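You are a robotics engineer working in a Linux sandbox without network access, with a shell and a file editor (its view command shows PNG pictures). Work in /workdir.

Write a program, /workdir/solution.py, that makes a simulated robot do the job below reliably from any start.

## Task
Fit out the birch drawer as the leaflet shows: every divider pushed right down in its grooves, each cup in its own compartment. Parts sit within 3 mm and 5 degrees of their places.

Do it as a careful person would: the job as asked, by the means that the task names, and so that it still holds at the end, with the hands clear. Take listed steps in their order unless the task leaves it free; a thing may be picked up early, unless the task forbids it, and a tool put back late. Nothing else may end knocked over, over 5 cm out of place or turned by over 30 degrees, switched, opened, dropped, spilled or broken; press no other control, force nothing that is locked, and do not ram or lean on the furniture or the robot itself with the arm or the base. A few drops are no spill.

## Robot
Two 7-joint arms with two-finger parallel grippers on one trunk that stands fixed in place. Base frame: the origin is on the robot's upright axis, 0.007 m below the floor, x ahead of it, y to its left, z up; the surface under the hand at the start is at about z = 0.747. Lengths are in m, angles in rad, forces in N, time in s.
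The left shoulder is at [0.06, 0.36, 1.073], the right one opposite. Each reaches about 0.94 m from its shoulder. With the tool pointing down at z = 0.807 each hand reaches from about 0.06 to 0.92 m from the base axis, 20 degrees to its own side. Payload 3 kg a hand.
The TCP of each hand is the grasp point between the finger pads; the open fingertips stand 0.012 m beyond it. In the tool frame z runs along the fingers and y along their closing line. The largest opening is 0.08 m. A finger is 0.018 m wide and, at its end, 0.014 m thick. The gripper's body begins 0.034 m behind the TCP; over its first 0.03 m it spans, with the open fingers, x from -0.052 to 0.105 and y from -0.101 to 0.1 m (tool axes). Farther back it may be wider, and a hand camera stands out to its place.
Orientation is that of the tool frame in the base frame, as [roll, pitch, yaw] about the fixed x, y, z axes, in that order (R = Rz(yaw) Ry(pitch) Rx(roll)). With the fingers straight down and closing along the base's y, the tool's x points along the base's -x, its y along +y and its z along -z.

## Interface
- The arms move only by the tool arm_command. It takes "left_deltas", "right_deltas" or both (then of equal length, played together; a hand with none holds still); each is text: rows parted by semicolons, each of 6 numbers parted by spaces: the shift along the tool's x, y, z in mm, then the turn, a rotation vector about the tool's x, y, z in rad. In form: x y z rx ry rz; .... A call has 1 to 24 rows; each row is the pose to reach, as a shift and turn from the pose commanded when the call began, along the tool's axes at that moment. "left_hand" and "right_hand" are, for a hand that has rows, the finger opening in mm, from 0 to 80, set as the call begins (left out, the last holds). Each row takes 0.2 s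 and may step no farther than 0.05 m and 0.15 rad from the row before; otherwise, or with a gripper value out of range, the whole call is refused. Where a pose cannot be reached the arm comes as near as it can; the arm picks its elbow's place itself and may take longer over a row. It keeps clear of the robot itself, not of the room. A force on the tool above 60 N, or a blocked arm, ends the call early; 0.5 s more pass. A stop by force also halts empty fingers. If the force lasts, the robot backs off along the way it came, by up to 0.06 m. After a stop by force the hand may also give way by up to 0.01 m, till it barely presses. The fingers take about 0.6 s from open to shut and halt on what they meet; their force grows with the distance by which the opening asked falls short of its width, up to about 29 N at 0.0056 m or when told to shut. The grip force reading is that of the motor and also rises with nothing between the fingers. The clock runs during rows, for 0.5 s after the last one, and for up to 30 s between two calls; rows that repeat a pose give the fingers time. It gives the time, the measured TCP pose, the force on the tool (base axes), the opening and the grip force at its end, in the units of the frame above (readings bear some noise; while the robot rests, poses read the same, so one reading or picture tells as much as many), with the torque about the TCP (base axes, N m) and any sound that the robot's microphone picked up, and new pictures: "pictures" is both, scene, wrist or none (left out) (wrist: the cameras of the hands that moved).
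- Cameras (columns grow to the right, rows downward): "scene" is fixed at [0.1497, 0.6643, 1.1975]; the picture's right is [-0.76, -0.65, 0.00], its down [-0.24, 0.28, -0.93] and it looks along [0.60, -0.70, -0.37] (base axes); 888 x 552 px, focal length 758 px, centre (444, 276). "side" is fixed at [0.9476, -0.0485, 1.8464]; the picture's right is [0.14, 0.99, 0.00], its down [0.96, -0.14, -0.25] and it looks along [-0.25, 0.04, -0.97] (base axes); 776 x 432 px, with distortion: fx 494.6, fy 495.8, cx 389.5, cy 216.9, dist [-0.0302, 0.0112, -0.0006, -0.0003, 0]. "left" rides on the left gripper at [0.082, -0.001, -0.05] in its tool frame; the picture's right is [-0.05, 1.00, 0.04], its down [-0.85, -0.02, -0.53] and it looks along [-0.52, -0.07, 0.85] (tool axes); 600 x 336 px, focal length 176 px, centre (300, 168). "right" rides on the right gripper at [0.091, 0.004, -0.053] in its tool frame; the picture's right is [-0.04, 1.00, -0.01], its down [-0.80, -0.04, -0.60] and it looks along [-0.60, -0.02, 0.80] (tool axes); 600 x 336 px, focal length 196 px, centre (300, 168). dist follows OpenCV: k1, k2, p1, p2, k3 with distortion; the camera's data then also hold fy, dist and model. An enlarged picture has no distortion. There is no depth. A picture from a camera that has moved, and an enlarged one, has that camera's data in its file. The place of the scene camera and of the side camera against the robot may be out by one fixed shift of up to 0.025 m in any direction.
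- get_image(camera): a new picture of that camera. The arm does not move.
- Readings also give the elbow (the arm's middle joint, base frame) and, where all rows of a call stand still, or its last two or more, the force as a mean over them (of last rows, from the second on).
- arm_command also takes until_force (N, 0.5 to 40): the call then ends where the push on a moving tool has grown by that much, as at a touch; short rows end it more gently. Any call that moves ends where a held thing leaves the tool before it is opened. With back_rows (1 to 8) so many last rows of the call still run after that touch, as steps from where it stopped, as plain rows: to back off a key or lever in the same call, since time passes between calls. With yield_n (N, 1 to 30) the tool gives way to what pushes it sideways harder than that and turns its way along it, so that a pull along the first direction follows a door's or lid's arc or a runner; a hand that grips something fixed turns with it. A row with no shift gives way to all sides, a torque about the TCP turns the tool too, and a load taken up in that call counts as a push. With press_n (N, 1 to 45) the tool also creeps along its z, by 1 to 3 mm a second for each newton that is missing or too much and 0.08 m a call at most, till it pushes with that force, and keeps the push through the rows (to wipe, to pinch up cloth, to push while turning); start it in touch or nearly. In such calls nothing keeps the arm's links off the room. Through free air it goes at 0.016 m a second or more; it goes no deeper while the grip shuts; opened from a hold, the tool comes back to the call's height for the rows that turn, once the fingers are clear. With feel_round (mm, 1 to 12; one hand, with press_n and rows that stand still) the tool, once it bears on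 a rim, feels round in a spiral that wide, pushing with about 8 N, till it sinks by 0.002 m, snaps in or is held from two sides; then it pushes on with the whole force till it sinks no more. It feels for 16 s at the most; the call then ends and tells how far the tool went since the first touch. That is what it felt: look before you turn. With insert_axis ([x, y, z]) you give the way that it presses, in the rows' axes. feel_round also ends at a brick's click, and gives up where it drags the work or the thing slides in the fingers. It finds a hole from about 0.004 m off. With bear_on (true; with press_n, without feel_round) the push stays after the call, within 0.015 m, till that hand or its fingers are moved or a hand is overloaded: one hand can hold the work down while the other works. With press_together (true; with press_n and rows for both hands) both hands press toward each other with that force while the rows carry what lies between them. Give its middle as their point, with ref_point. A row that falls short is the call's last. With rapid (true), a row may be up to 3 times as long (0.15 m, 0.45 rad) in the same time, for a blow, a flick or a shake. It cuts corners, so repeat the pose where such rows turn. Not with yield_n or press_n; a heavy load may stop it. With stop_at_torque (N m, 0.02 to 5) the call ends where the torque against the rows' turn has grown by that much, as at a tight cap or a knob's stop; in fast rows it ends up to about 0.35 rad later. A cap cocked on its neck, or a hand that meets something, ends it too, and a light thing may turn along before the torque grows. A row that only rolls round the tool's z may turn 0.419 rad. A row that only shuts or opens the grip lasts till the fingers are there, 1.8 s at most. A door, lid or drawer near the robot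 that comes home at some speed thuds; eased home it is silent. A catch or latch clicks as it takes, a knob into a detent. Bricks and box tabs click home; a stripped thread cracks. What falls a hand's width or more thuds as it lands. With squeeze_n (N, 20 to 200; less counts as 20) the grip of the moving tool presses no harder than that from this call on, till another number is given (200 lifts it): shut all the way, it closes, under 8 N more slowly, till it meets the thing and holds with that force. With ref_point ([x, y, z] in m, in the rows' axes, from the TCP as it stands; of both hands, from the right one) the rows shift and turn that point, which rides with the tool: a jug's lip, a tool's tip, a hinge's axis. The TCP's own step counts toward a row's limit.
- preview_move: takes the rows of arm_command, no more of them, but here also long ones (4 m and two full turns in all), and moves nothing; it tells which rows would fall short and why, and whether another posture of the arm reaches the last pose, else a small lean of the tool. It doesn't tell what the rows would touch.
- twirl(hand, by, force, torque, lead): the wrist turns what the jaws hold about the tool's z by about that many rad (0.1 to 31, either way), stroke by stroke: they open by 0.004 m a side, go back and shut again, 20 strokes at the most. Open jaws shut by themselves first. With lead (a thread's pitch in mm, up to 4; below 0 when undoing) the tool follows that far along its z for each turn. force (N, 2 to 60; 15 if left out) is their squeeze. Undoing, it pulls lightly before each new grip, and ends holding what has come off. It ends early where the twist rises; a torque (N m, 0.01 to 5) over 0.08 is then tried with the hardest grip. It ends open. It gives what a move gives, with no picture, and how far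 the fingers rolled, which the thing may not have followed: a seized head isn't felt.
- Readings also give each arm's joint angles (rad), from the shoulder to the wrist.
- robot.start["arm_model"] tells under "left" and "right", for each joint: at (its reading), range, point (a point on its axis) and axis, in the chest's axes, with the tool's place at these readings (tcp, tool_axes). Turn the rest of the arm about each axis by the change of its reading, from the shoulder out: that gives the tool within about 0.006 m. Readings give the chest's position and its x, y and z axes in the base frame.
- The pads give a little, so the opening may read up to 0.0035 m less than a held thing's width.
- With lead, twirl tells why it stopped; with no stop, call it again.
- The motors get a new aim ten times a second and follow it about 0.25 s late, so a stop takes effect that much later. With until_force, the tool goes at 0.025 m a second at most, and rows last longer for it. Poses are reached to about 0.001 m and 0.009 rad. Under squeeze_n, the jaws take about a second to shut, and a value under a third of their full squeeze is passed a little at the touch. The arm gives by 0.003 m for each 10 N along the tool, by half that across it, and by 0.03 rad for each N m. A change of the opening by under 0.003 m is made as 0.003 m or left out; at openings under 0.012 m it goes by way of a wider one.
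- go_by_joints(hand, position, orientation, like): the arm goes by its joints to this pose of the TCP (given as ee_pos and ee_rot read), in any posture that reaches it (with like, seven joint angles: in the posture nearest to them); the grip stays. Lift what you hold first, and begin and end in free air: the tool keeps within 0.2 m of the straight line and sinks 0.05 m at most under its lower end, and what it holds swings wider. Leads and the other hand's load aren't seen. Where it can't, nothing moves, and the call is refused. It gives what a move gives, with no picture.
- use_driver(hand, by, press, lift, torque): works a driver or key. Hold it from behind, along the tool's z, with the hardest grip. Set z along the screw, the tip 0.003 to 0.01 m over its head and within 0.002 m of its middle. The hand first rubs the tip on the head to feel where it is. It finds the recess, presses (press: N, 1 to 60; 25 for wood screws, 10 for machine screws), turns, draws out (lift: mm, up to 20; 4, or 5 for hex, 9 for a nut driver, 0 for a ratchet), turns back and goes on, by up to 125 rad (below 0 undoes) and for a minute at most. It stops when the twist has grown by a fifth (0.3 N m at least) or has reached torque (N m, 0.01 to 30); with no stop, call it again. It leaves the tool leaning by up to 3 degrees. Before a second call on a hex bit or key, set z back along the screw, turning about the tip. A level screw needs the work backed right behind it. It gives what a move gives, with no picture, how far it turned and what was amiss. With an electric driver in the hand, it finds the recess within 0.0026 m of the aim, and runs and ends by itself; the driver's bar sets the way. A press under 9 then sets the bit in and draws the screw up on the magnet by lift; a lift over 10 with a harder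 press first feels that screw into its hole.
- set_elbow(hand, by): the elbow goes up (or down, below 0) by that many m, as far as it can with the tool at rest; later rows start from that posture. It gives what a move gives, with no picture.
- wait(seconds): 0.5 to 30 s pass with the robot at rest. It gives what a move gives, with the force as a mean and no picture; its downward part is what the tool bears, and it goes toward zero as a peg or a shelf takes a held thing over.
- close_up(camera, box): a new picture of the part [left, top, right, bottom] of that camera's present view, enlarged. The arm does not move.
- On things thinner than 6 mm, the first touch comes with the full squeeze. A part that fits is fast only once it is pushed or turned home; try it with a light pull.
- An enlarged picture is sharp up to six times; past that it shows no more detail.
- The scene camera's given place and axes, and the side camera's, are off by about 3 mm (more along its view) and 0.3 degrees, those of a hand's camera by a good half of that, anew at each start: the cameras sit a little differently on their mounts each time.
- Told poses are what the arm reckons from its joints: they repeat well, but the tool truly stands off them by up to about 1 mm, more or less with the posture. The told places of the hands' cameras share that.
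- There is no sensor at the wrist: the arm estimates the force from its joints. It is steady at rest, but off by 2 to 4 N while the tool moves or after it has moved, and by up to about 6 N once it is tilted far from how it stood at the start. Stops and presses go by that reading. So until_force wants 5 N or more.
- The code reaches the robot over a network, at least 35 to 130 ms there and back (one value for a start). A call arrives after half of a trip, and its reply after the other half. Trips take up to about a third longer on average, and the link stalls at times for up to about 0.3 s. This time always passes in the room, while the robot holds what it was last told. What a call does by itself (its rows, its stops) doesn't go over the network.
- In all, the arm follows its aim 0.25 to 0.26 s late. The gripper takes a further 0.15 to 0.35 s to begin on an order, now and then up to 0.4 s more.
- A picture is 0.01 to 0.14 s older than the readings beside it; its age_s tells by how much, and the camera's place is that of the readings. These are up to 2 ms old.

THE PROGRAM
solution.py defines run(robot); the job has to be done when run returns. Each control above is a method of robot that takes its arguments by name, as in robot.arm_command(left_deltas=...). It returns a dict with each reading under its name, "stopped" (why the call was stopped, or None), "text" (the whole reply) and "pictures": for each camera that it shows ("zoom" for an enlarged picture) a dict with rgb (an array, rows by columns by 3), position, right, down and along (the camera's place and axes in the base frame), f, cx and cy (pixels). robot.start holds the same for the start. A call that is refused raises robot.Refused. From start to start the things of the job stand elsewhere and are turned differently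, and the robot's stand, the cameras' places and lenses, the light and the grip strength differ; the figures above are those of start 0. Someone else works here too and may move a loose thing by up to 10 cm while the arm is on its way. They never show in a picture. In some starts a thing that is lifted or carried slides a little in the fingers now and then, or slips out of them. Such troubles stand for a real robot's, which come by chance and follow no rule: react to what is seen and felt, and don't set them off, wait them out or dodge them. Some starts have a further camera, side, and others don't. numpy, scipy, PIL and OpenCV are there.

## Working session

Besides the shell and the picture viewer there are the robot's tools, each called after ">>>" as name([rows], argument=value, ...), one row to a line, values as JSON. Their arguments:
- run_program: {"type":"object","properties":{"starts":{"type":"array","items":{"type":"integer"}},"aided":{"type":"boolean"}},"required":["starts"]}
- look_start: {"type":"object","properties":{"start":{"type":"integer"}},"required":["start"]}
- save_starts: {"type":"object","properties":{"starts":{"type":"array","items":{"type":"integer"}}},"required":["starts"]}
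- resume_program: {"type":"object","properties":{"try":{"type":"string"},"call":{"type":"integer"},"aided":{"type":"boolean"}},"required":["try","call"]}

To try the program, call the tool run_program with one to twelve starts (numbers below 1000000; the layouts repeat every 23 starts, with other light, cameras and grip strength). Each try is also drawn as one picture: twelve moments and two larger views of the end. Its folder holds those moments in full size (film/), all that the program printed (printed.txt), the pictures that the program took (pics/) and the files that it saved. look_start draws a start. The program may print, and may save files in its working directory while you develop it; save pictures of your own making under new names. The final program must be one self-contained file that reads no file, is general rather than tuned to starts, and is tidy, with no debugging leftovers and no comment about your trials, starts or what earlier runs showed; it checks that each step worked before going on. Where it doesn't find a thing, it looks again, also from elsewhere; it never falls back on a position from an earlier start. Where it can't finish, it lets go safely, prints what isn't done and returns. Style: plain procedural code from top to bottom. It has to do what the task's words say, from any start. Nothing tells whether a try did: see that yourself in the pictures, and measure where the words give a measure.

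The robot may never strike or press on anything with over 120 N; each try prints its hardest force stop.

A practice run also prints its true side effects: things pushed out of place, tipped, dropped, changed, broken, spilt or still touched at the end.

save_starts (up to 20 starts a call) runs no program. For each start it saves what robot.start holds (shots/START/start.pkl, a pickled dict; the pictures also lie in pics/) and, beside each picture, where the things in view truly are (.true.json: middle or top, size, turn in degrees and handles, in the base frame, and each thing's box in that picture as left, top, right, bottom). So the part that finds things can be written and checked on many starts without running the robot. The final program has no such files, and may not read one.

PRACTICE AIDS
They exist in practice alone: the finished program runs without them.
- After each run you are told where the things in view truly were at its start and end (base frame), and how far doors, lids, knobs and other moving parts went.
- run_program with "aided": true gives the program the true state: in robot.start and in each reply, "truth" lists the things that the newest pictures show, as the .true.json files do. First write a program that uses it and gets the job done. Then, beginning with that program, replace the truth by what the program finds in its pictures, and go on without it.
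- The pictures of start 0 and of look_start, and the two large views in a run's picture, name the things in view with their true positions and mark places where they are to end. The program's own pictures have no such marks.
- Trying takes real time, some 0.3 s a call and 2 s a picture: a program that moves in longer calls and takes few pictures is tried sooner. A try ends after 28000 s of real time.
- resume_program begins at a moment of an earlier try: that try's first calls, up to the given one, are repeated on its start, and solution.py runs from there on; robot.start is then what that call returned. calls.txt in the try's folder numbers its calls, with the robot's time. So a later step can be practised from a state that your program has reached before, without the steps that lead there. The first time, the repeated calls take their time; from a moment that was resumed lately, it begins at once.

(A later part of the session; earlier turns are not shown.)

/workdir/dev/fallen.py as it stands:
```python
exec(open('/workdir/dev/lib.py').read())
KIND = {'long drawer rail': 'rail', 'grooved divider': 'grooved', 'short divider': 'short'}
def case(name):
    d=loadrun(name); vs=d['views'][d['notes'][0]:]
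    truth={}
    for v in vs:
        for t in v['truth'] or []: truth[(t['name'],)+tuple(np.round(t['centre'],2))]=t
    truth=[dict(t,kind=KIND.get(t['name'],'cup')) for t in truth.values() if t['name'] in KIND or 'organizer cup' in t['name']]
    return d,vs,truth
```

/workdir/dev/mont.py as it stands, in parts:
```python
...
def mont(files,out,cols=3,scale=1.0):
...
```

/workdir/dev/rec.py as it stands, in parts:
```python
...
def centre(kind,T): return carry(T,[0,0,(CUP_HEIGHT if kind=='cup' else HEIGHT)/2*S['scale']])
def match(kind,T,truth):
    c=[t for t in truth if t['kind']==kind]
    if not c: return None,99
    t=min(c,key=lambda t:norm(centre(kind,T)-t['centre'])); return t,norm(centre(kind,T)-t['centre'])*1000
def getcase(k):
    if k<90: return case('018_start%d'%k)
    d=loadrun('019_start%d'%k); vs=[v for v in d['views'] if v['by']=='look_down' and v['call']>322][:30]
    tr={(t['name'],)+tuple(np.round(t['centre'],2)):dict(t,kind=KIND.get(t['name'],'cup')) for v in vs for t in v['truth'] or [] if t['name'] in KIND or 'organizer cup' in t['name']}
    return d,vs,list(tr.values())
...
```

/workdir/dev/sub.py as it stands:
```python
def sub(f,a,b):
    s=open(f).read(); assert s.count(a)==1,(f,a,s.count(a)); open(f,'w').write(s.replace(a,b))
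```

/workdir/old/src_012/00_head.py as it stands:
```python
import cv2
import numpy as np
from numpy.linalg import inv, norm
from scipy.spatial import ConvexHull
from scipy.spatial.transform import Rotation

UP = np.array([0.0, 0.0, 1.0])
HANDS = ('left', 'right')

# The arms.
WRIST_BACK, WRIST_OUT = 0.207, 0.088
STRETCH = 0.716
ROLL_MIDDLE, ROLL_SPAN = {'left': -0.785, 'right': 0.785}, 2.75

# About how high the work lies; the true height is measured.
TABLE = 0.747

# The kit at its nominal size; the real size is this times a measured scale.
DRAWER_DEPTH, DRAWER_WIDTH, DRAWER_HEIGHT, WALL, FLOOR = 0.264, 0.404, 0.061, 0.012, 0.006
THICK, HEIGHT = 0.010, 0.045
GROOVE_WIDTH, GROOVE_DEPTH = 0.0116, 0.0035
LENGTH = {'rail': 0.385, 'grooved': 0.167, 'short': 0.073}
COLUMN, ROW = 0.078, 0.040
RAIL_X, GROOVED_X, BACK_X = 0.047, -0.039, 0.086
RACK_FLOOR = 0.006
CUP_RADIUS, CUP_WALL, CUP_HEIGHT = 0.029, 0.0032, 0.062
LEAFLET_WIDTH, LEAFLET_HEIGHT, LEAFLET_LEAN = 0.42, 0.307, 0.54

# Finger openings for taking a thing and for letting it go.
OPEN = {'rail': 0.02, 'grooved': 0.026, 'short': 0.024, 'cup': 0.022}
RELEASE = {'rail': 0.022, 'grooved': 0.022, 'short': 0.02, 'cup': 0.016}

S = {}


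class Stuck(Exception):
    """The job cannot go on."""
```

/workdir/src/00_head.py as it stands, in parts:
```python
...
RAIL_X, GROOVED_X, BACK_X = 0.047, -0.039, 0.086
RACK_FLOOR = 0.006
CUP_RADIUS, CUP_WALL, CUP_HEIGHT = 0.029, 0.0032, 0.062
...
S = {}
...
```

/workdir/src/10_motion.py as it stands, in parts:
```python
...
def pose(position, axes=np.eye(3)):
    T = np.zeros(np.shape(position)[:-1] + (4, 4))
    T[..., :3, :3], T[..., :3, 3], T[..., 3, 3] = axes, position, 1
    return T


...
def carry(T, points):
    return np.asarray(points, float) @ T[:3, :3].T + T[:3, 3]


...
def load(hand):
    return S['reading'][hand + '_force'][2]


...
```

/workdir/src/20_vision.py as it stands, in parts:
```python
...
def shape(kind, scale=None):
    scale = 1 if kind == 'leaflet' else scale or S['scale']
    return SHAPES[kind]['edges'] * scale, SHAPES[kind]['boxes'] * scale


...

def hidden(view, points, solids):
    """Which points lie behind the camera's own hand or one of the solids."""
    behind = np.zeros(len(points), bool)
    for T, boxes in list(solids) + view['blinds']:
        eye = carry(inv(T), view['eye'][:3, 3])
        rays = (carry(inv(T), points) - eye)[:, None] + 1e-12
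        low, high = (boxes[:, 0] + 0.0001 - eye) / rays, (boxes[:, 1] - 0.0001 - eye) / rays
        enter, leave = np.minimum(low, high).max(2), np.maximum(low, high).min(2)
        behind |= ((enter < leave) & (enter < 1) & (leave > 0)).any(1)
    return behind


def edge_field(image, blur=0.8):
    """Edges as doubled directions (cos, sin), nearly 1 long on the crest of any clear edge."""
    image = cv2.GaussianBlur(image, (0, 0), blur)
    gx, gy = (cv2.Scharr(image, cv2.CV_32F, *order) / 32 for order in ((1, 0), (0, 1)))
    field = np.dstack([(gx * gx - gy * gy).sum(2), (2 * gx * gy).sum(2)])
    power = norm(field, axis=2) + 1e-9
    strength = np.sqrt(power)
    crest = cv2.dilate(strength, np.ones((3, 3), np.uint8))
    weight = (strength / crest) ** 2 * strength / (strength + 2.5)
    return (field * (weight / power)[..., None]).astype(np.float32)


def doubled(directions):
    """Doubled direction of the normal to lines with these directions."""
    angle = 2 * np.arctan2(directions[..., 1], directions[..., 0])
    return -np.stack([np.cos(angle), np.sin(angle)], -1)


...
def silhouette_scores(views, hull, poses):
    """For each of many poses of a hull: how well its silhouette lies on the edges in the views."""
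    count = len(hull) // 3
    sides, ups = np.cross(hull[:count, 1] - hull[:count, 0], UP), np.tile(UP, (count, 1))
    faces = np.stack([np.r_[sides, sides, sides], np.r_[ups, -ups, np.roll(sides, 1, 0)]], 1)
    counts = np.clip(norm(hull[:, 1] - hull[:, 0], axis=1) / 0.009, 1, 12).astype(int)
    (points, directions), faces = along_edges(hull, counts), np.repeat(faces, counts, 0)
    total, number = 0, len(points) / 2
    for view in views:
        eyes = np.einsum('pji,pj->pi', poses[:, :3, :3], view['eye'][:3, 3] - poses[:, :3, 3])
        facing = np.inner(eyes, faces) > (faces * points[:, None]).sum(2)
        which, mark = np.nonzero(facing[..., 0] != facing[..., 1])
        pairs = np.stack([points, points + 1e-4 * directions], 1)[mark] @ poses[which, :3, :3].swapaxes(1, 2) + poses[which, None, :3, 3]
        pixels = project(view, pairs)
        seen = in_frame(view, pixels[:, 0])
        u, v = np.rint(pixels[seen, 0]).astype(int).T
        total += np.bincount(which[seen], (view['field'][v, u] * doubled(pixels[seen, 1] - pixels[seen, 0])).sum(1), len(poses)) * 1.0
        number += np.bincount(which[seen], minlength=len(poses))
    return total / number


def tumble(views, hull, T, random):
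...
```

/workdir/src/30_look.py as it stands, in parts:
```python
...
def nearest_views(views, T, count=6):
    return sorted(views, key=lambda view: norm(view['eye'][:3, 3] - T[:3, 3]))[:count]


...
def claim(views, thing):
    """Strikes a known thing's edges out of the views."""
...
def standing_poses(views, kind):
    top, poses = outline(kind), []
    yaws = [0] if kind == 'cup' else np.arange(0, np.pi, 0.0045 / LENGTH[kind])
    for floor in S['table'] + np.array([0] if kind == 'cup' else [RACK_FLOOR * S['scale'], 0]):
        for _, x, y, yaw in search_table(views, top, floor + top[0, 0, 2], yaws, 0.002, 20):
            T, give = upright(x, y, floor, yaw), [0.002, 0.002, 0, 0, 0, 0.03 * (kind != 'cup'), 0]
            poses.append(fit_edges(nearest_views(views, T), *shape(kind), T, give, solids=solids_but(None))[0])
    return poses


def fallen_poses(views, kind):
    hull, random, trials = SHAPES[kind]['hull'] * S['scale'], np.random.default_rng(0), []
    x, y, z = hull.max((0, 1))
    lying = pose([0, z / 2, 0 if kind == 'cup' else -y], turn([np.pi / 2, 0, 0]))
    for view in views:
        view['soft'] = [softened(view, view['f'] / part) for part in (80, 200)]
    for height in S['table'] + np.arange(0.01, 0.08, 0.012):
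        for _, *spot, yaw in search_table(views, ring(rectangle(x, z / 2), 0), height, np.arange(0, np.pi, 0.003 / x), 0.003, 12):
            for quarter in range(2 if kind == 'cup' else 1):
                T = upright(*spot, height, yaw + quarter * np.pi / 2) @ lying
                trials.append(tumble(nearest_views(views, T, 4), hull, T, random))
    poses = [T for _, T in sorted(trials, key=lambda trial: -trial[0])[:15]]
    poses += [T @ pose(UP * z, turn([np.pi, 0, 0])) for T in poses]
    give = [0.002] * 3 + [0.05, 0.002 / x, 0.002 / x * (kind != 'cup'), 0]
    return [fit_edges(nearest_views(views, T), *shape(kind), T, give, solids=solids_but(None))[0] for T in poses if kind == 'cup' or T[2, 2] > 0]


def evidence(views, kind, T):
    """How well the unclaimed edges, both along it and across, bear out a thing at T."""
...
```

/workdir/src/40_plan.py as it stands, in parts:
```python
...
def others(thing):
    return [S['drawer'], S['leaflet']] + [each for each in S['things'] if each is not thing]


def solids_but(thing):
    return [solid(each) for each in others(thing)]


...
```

```bash
cd /workdir && sed -i 's|np.arange(0, np.pi, 0.003 / x), 0.003, 12)|np.arange(0, np.pi, 0.005 / x), 0.003, 12)|' src/30_look.py && export OMP_NUM_THREADS=1 OPENBLAS_NUM_THREADS=1 && (timeout 570 python3 dev/rec2.py 69 70 71 72 > /tmp/a.txt 2>&1 & timeout 570 python3 dev/rec2.py 75 76 77 78 79 80 97 > /tmp/b.txt 2>&1; wait); cat /tmp/a.txt /tmp/b.txt
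```

```text
69 old g.29 s.46 s.45 s.43 s.40 s.39 c.52 c.35 2s
     grooved 1 [] good 0.00 false 0.12 48s
     short 2 ['ev 0.48 err 0.6 tilt 91/89', 'ev 0.29 err 5.2 tilt 0/14'] good 0.48 false 0.18 28s
     cup 1 [] good 0.00 false 0.11 34s
70 old s.43 s.42 s.41 s.42 c.50 c.47 2s
     short 2 ['ev 0.39 err 1.3 tilt 90/90', 'ev 0.35 err 293.7 tilt 90/0'] good 0.39 false 0.35 31s
     cup 1 ['ev 0.35 err 1.6 tilt 89/90'] good 0.35 false 0.07 37s
71 old g.40 g.37 g.37 s.43 s.42 s.42 s.40 s.39 s.35 c.47 c.44 2s
     rail 1 ['ev 0.47 err 1.8 tilt 90/90'] good 0.47 false 0.22 70s
     grooved 1 ['ev 0.42 err 1.7 tilt 88/90'] good 0.42 false 0.08 53s
     short 1 ['ev 0.44 err 0.5 tilt 89/90'] good 0.44 false 0.28 35s
     cup 1 ['ev 0.33 err 1.8 tilt 89/89'] good 0.33 false 0.04 42s
72 old g.43 g.41 g.40 s.50 s.43 s.40 s.40 s.38 c.55 c.51 2s
     rail 1 ['ev 0.47 err 0.5 tilt 92/90'] good 0.47 false 0.36 71s
     grooved 1 ['ev 0.35 err 1.1 tilt 1/0'] good 0.35 false 0.23 61s
     short 2 ['ev 0.29 err 1.3 tilt 0/1', 'ev 0.25 err 613.9 tilt 75/0'] good 0.29 false 0.25 33s
75 old s.47 s.47 s.47 s.47 s.43 c.53 c.44 2s
     short 1 ['ev 0.31 err 26.0 tilt 71/0'] good 0.00 false 0.31 32s
     cup 1 ['ev 0.45 err 1.0 tilt 43/43'] good 0.45 false 0.27 37s
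76 old g.37 s.47 s.44 s.44 s.43 s.41 s.41 c.54 c.46 2s
     grooved 1 ['ev 0.46 err 0.7 tilt 92/93'] good 0.46 false 0.13 49s
     short 1 ['ev 0.27 err 37.7 tilt 85/0'] good 0.00 false 0.27 28s
     cup 1 ['ev 0.62 err 0.7 tilt 0/0'] good 0.62 false 0.31 34s
77 old g.39 g.34 g.37 s.40 s.40 s.39 s.39 s.37 s.36 c.51 c.40 2s
     short 1 ['ev 0.27 err 209.0 tilt 49/0'] good 0.00 false 0.27 32s
     cup 1 [] good 0.00 false 0.10 37s
78 old g.35 g.35 g.33 g.31 s.49 s.47 s.46 s.44 s.44 s.42 s.42 c.55 c.49 c.48 2s
     rail 1 [] good 0.00 false 0.13 82s
79 old g.40 g.39 g.38 s.43 s.42 s.41 s.38 s.38 s.38 s.35 c.48 c.50 c.41 3s
     grooved 1 ['ev 0.41 err 1.1 tilt 0/0'] good 0.41 false 0.25 51s
80 old r.36 g.38 g.36 g.29 s.41 s.40 s.39 s.39 s.38 s.37 c.47 c.47 2s
     grooved 1 ['ev 0.39 err 1.5 tilt 0/0'] good 0.39 false 0.18 49s
     short 1 ['ev 0.44 err 1.1 tilt 90/90'] good 0.44 false 0.24 40s
     cup 1 [] good 0.00 false 0.00 46s
97 old c.47 c.43 3s
```

```bash
cd /workdir && cat > dev/rec3.py <<'E'
exec(open('/workdir/dev/rec.py').read().split("if __name__")[0])
_t=tumble
for a in sys.argv[1:]:
    k,kind=int(a[:2]),a[2:]
    d,vs,truth=getcase(k); views=[V(v) for v in vs]; S.update(pickle.load(open('/workdir/dev/found%d.pkl'%k,'rb')))
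    S['things']=[t for t in S['things'] if match(t['kind'],t['T'],truth)[1]<6 and (t['kind']!=kind or t['T'][2,2]>0.99)]
    truth=[t for t in truth if t['kind']==kind and not any(norm(centre(th['kind'],th['T'])-t['centre'])<0.006 for th in S['things'])]
    for th in others(None): claim(views,th)
    R=[]
    def tumble(views,hull,T,random):
        s,T2=_t(views,hull,T,random); R.append((s,match(kind,T,truth)[1],match(kind,T2,truth)[1],np.degrees(np.arccos(T2[2,2])))); return s,T2
    poses=fallen_poses(views,kind); R.sort(reverse=True)
    print(a,[(t['centre'],t['tilt']) for t in truth])
    print('  near proposals',[(i,'%.2f %.0f->%.0f t%.0f'%r) for i,r in enumerate(R) if r[1]<25 or r[2]<10][:6])
    print('  top',['%.2f %.0f'%(r[0],r[2]) for r in R[:8]])
    print('  final',sorted([('%.2f'%evidence(views,kind,T),round(match(kind,T,truth)[1])) for T in poses],reverse=True)[:5],flush=True)
E
export OMP_NUM_THREADS=1 OPENBLAS_NUM_THREADS=1; (python3 dev/rec3.py 78rail 69cup 69grooved > /tmp/a.txt 2>&1 & python3 dev/rec3.py 77cup 75short 76short 77short > /tmp/b.txt 2>&1; wait); cat /tmp/a.txt /tmp/b.txt
```

```text
78rail [([0.84, -0.002, 0.759], 113)]
  near proposals [(21, '0.17 4->40 t148'), (34, '0.16 21->31 t154'), (61, '0.14 10->43 t131'), (64, '0.14 11->39 t138')]
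  top ['0.20 98', '0.19 97', '0.19 97', '0.19 97', '0.19 97', '0.19 97', '0.19 97', '0.19 97']
  final [('0.12', 300), ('0.00', 317), ('0.00', 100), ('0.00', 99), ('0.00', 99)]
69cup [([0.642, -0.031, 0.779], 89)]
  near proposals [(41, '0.11 15->25 t7'), (76, '0.09 10->17 t174'), (80, '0.09 40->8 t152'), (83, '0.09 15->8 t153'), (85, '0.09 26->8 t151'), (87, '0.09 2->8 t149')]
  top ['0.20 342', '0.20 343', '0.20 344', '0.20 342', '0.19 360', '0.17 361', '0.17 360', '0.17 362']
  final [('0.00', 366), ('0.00', 366), ('0.00', 366), ('0.00', 366), ('0.00', 366)]
69grooved [([0.738, 0.278, 0.783], 0)]
  near proposals [(9, '0.21 24->45 t75'), (10, '0.21 25->41 t104')]
  top ['0.25 298', '0.23 48', '0.23 47', '0.23 47', '0.23 47', '0.23 84', '0.22 42', '0.22 42']
  final [('0.02', 86), ('0.02', 84), ('0.00', 298), ('0.00', 84), ('0.00', 84)]
77cup [([0.44, -0.161, 0.772], 89)]
  near proposals [(0, '0.30 13->3 t89'), (1, '0.30 4->2 t91'), (2, '0.29 11->2 t90'), (3, '0.29 15->2 t91'), (4, '0.29 28->2 t90'), (5, '0.29 28->3 t89')]
  top ['0.30 3', '0.30 2', '0.29 2', '0.29 2', '0.29 2', '0.29 3', '0.29 2', '0.29 2']
  final [('0.45', 2), ('0.44', 2), ('0.44', 2), ('0.44', 2), ('0.44', 2)]
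75short [([0.576, -0.127, 0.755], 90)]
  near proposals [(3, '0.23 7->19 t139'), (4, '0.23 8->17 t139'), (5, '0.23 21->15 t138')]
  top ['0.24 145', '0.24 146', '0.24 146', '0.23 19', '0.23 17', '0.23 15', '0.23 166', '0.23 166']
  final [('0.29', 166), ('0.29', 165), ('0.29', 165), ('0.29', 165), ('0.29', 165)]
76short [([0.6, -0.151, 0.76], 90)]
  near proposals [(50, '0.17 20->1 t92'), (51, '0.17 10->5 t72'), (53, '0.17 6->9 t66')]
  top ['0.21 574', '0.21 574', '0.20 547', '0.20 547', '0.20 547', '0.20 137', '0.19 132', '0.19 573']
  final [('0.27', 138), ('0.26', 133), ('0.25', 694), ('0.25', 573), ('0.25', 573)]
77short [([0.72, 0.005, 0.82], 0)]
  near proposals []
  top ['0.26 338', '0.26 339', '0.25 338', '0.25 329', '0.25 336', '0.25 333', '0.25 336', '0.25 333']
  final [('0.27', 338), ('0.26', 337), ('0.26', 336), ('0.26', 336), ('0.25', 339)]
```

```bash
cd /workdir && python3 - <<'E'
exec(open('dev/sub.py').read())
f='src/20_vision.py'
s=open(f).read()
a=s.index('def hidden('); b=s.index('def edge_field')
s=s[:a]+'''def free_sight(view, points, solids):
    """The share of the way to each point that is clear of the camera's own hand and the solids."""
    share = np.ones(len(points))
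    for T, boxes in list(solids) + view['blinds']:
        eye = carry(inv(T), view['eye'][:3, 3])
        rays, met = carry(inv(T), points) - eye + 1e-12, np.arange(len(points))
        for group in (np.array([[boxes[:, 0].min(0), boxes[:, 1].max(0)]]), boxes):
            low, high = ((bound - eye).T[..., None] / rays[met].T[:, None] for bound in (group[:, 0] + 0.0001, group[:, 1] - 0.0001))
            enter, leave = np.minimum(low, high).max(0), np.maximum(low, high).min(0)
            first = np.where((enter < leave) & (leave > 0), enter, 1).min(0)
            met, first = met[first < 1], first[first < 1]
        share[met] = np.minimum(share[met], first)
    return share


def hidden(view, points, solids):
    return free_sight(view, points, solids) < 1


def depth_map(view, solids):
    """For every fourth pixel: how deep, up to a metre, the view is free."""
    v, u = np.mgrid[:view['image'].shape[0]:4, :view['image'].shape[1]:4] + 2
    rays = np.c_[(np.c_[u.ravel(), v.ravel()] - view['centre']) / view['f'], np.ones(u.size)]
    return free_sight(view, carry(view['eye'], rays), solids).reshape(u.shape)


'''+s[b:]
open(f,'w').write(s)
sub(f,'''        u, v = np.rint(pixels[seen, 0]).astype(int).T
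        total += np.bincount(which[seen], (view['field'][v, u] * doubled(pixels[seen, 1] - pixels[seen, 0])).sum(1), len(poses)) * 1.0
        number += np.bincount(which[seen], minlength=len(poses))
''','''        u, v = np.rint(pixels[seen, 0]).astype(int).T
        clear = carry(inv(view['eye']), pairs[seen, 0])[:, 2] < view['depth'][v // 4, u // 4] + 0.003
        agreeing = (view['field'][v, u] * doubled(pixels[seen, 1] - pixels[seen, 0])).sum(1)
        bins = 2 * which[seen] + (abs(directions[mark[seen], 0]) > 0.707)
        total, number = total + np.bincount(bins, agreeing * clear, 2 * len(poses)), number + np.bincount(bins, clear, 2 * len(poses))
''')
sub(f,"    return total / number\n","    return np.sqrt(np.maximum(total / number + 0.03, 0).reshape(-1, 2).prod(1))\n")
sub(f,"total, number = 0, len(points) / 2","total, number = 0, 10")
sub('src/30_look.py',"""        view['soft'] =""","""        view['depth'] = depth_map(view, solids_but(None))
        view['soft'] =""")
E
export OMP_NUM_THREADS=1 OPENBLAS_NUM_THREADS=1; time (python3 dev/rec3.py 78rail 69cup 69grooved > /tmp/a.txt 2>&1 & python3 dev/rec3.py 77cup 75short 76short > /tmp/b.txt 2>&1; wait); cat /tmp/a.txt /tmp/b.txt; python3 - <<'E'
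exec(open('/workdir/dev/rec.py').read().split("if __name__")[0])
ims=[]
for k,c in ((78,[0.84,-0.002,0.759]),(69,[0.642,-0.031,0.779]),(69,[0.738,0.278,0.783])):
    d,vs,truth=getcase(k)
    ims+=[cv2.resize(bgr(v),(400,224),interpolation=cv2.INTER_AREA) for v in nearest_views(vs,pose(c),4)]
mont(ims,'/workdir/dev/a.png',4)
E
```

```text
78rail [([0.84, -0.002, 0.759], 113)]
  near proposals [(0, '0.29 10->1 t69'), (1, '0.29 4->1 t73'), (2, '0.29 11->1 t73'), (10, '0.24 21->6 t81')]
  top ['0.29 1', '0.29 1', '0.29 1', '0.26 308', '0.25 305', '0.24 301', '0.24 303', '0.24 96']
  final [('0.52', 1), ('0.52', 1), ('0.52', 1), ('0.52', 1), ('0.18', 303)]
69cup [([0.642, -0.031, 0.779], 89)]
  near proposals [(13, '0.23 33->4 t92'), (29, '0.20 10->16 t174'), (33, '0.20 2->16 t173'), (36, '0.20 15->13 t174'), (46, '0.19 29->10 t151'), (49, '0.19 15->8 t149')]
  top ['0.28 345', '0.28 363', '0.27 352', '0.27 351', '0.27 351', '0.26 342', '0.26 345', '0.25 359']
  final [('0.33', 1), ('0.32', 1), ('0.00', 366), ('0.00', 366), ('0.00', 365)]
69grooved [([0.738, 0.278, 0.783], 0)]
  near proposals [(9, '0.26 25->40 t94'), (11, '0.25 24->44 t83')]
  top ['0.27 297', '0.27 43', '0.26 41', '0.26 42', '0.26 41', '0.26 45', '0.26 42', '0.26 81']
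  final [('0.02', 85), ('0.00', 297), ('0.00', 84), ('0.00', 84), ('0.00', 83)]
77cup [([0.44, -0.161, 0.772], 89)]
  near proposals [(0, '0.43 15->2 t90'), (1, '0.43 28->2 t90'), (2, '0.43 11->2 t90'), (3, '0.43 13->2 t90'), (4, '0.43 4->2 t91'), (5, '0.42 11->3 t89')]
  top ['0.43 2', '0.43 2', '0.43 2', '0.43 2', '0.43 2', '0.42 3', '0.42 2', '0.42 2']
  final [('0.44', 2), ('0.43', 2), ('0.43', 2), ('0.42', 2), ('0.42', 2)]
75short [([0.576, -0.127, 0.755], 90)]
  near proposals [(0, '0.31 21->7 t77'), (1, '0.28 7->18 t139'), (2, '0.28 8->17 t138')]
  top ['0.31 7', '0.28 18', '0.28 17', '0.28 166', '0.28 166', '0.28 146', '0.28 145', '0.28 165']
  final [('0.31', 6), ('0.30', 165), ('0.30', 165), ('0.29', 165), ('0.29', 165)]
76short [([0.6, -0.151, 0.76], 90)]
  near proposals [(17, '0.22 10->9 t83'), (20, '0.22 6->11 t65'), (21, '0.22 20->10 t79')]
  top ['0.25 574', '0.24 137', '0.24 138', '0.23 573', '0.23 573', '0.23 575', '0.23 574', '0.22 562']
  final [('0.26', 574), ('0.26', 573), ('0.26', 133), ('0.26', 133), ('0.26', 133)]
real	2m5.270s
user	3m22.526s
sys	0m2.644s
```

View /workdir/dev/a.png

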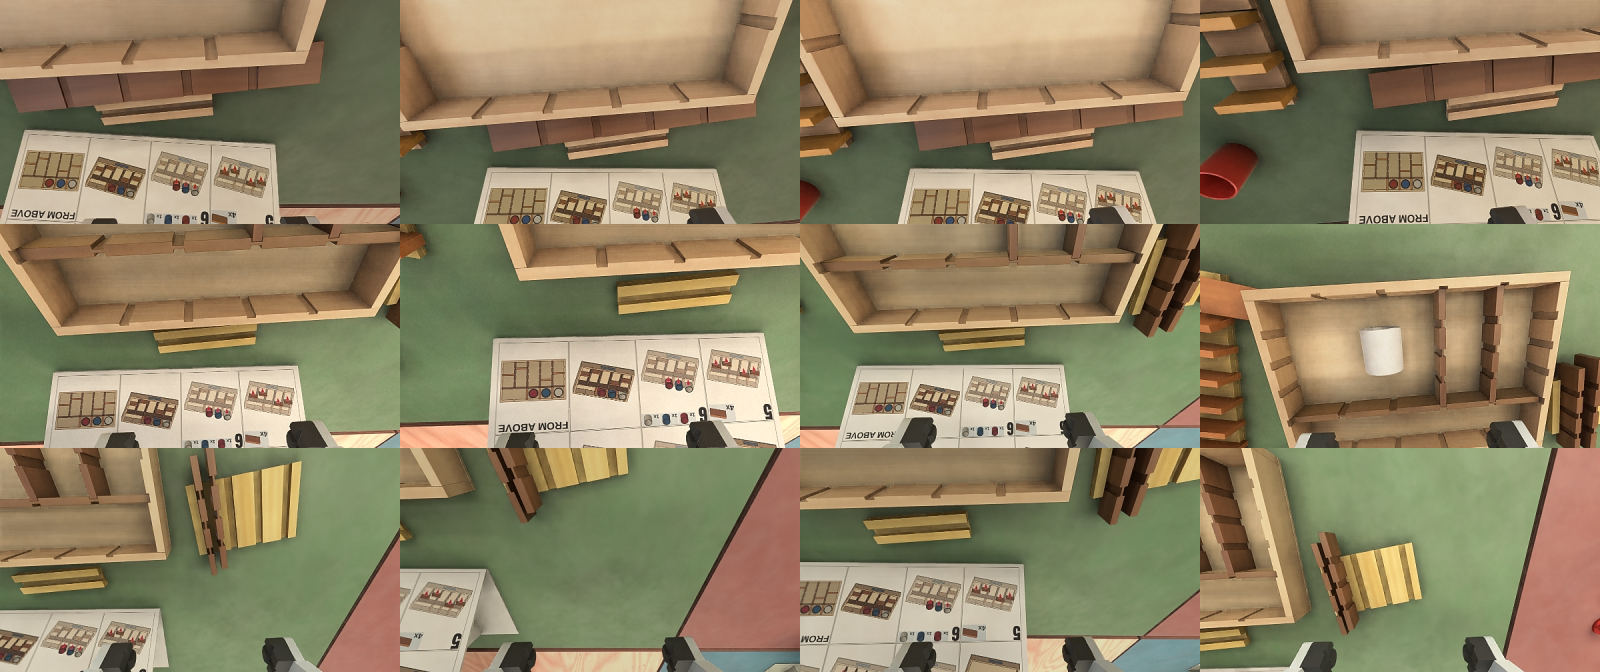

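```bash
cd /workdir && python3 - <<'E'
exec(open('dev/sub.py').read())
f='src/30_look.py'
sub(f,'''    return sorted(views, key=lambda view: norm(view['eye'][:3, 3] - T[:3, 3]))[:count]
''','''    """The views that have this place nearest to their middle."""
    return sorted(views, key=lambda view: norm(carry(inv(view['eye']), T[:3, 3]) * [0.7, 1, 0.4]))[:count]
''')
sub(f,"[RACK_FLOOR * S['scale'], 0]):\n        for _, x","[RACK_FLOOR, 0, RACK_TOP]) * S['scale']:\n        for _, x")
sub('src/00_head.py',"RACK_FLOOR = 0.006","RACK_FLOOR, RACK_TOP = 0.006, 0.016")
E
export OMP_NUM_THREADS=1 OPENBLAS_NUM_THREADS=1 && (timeout 575 python3 dev/rec2.py 69 70 71 72 74 > /tmp/a.txt 2>&1 & timeout 575 python3 dev/rec2.py 75 76 77 78 79 80 97 > /tmp/b.txt 2>&1; wait); cat /tmp/a.txt /tmp/b.txt
```

```text
69 old g.29 s.46 s.45 s.43 s.40 s.39 c.52 c.35 2s
     grooved 1 ['ev 0.41 err 0.3 tilt 0/0'] good 0.41 false 0.10 65s
     short 2 ['ev 0.53 err 0.4 tilt 91/89', 'ev 0.48 err 0.3 tilt 14/14'] good 0.53 false 0.21 38s
     cup 1 ['ev 0.43 err 0.5 tilt 89/89'] good 0.43 false 0.07 42s
70 old s.43 s.42 s.41 s.42 c.50 c.47 2s
     short 2 ['ev 0.43 err 1.4 tilt 90/90', 'ev 0.24 err 69.4 tilt 83/90'] good 0.43 false 0.24 38s
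     cup 1 ['ev 0.42 err 1.6 tilt 90/90'] good 0.42 false 0.27 41s
71 old g.40 g.37 g.37 s.43 s.42 s.42 s.40 s.39 s.35 c.47 c.44 2s
     rail 1 ['ev 0.45 err 1.6 tilt 89/90'] good 0.45 false 0.22 90s
     grooved 1 ['ev 0.41 err 1.6 tilt 90/90'] good 0.41 false 0.26 64s
     short 1 ['ev 0.48 err 0.4 tilt 89/90'] good 0.48 false 0.34 39s
     cup 1 ['ev 0.42 err 1.2 tilt 89/89'] good 0.42 false 0.04 42s
72 old g.42 g.43 g.41 s.50 s.43 s.40 s.40 s.38 c.55 c.51 2s
     rail 1 ['ev 0.48 err 1.1 tilt 91/90'] good 0.48 false 0.22 88s
75 old s.47 s.47 s.47 s.47 s.43 c.53 c.44 2s
     short 1 ['ev 0.45 err 1.2 tilt 92/90'] good 0.45 false 0.30 41s
     cup 1 ['ev 0.44 err 1.2 tilt 43/43'] good 0.44 false 0.28 43s
76 old g.37 s.47 s.44 s.44 s.43 s.41 s.41 c.54 c.46 2s
     grooved 1 ['ev 0.45 err 0.6 tilt 87/93'] good 0.45 false 0.22 65s
     short 1 ['ev 0.30 err 39.3 tilt 93/0'] good 0.29 false 0.30 36s
     cup 1 ['ev 0.59 err 0.9 tilt 0/0'] good 0.59 false 0.36 37s
77 old g.39 g.34 g.37 s.40 s.40 s.39 s.39 s.37 s.36 c.51 c.40 2s
     short 1 ['ev 0.26 err 211.3 tilt 71/0'] good 0.00 false 0.26 38s
     cup 1 ['ev 0.18 err 180.0 tilt 89/89'] good 0.00 false 0.18 40s
78 old g.34 g.33 g.33 g.30 s.49 s.47 s.46 s.44 s.44 s.42 s.42 c.55 c.49 c.48 2s
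     rail 1 ['ev 0.52 err 1.3 tilt 68/113'] good 0.52 false 0.08 103s
79 old g.40 g.39 g.38 s.43 s.42 s.41 s.38 s.38 s.38 s.35 c.48 c.50 c.41 2s
     grooved 1 ['ev 0.40 err 0.9 tilt 0/0'] good 0.40 false 0.28 54s
80 old r.36 g.37 g.37 g.29 s.41 s.40 s.39 s.39 s.38 s.37 c.47 c.47 3s
     grooved 1 ['ev 0.40 err 1.7 tilt 0/0'] good 0.40 false 0.10 58s
```

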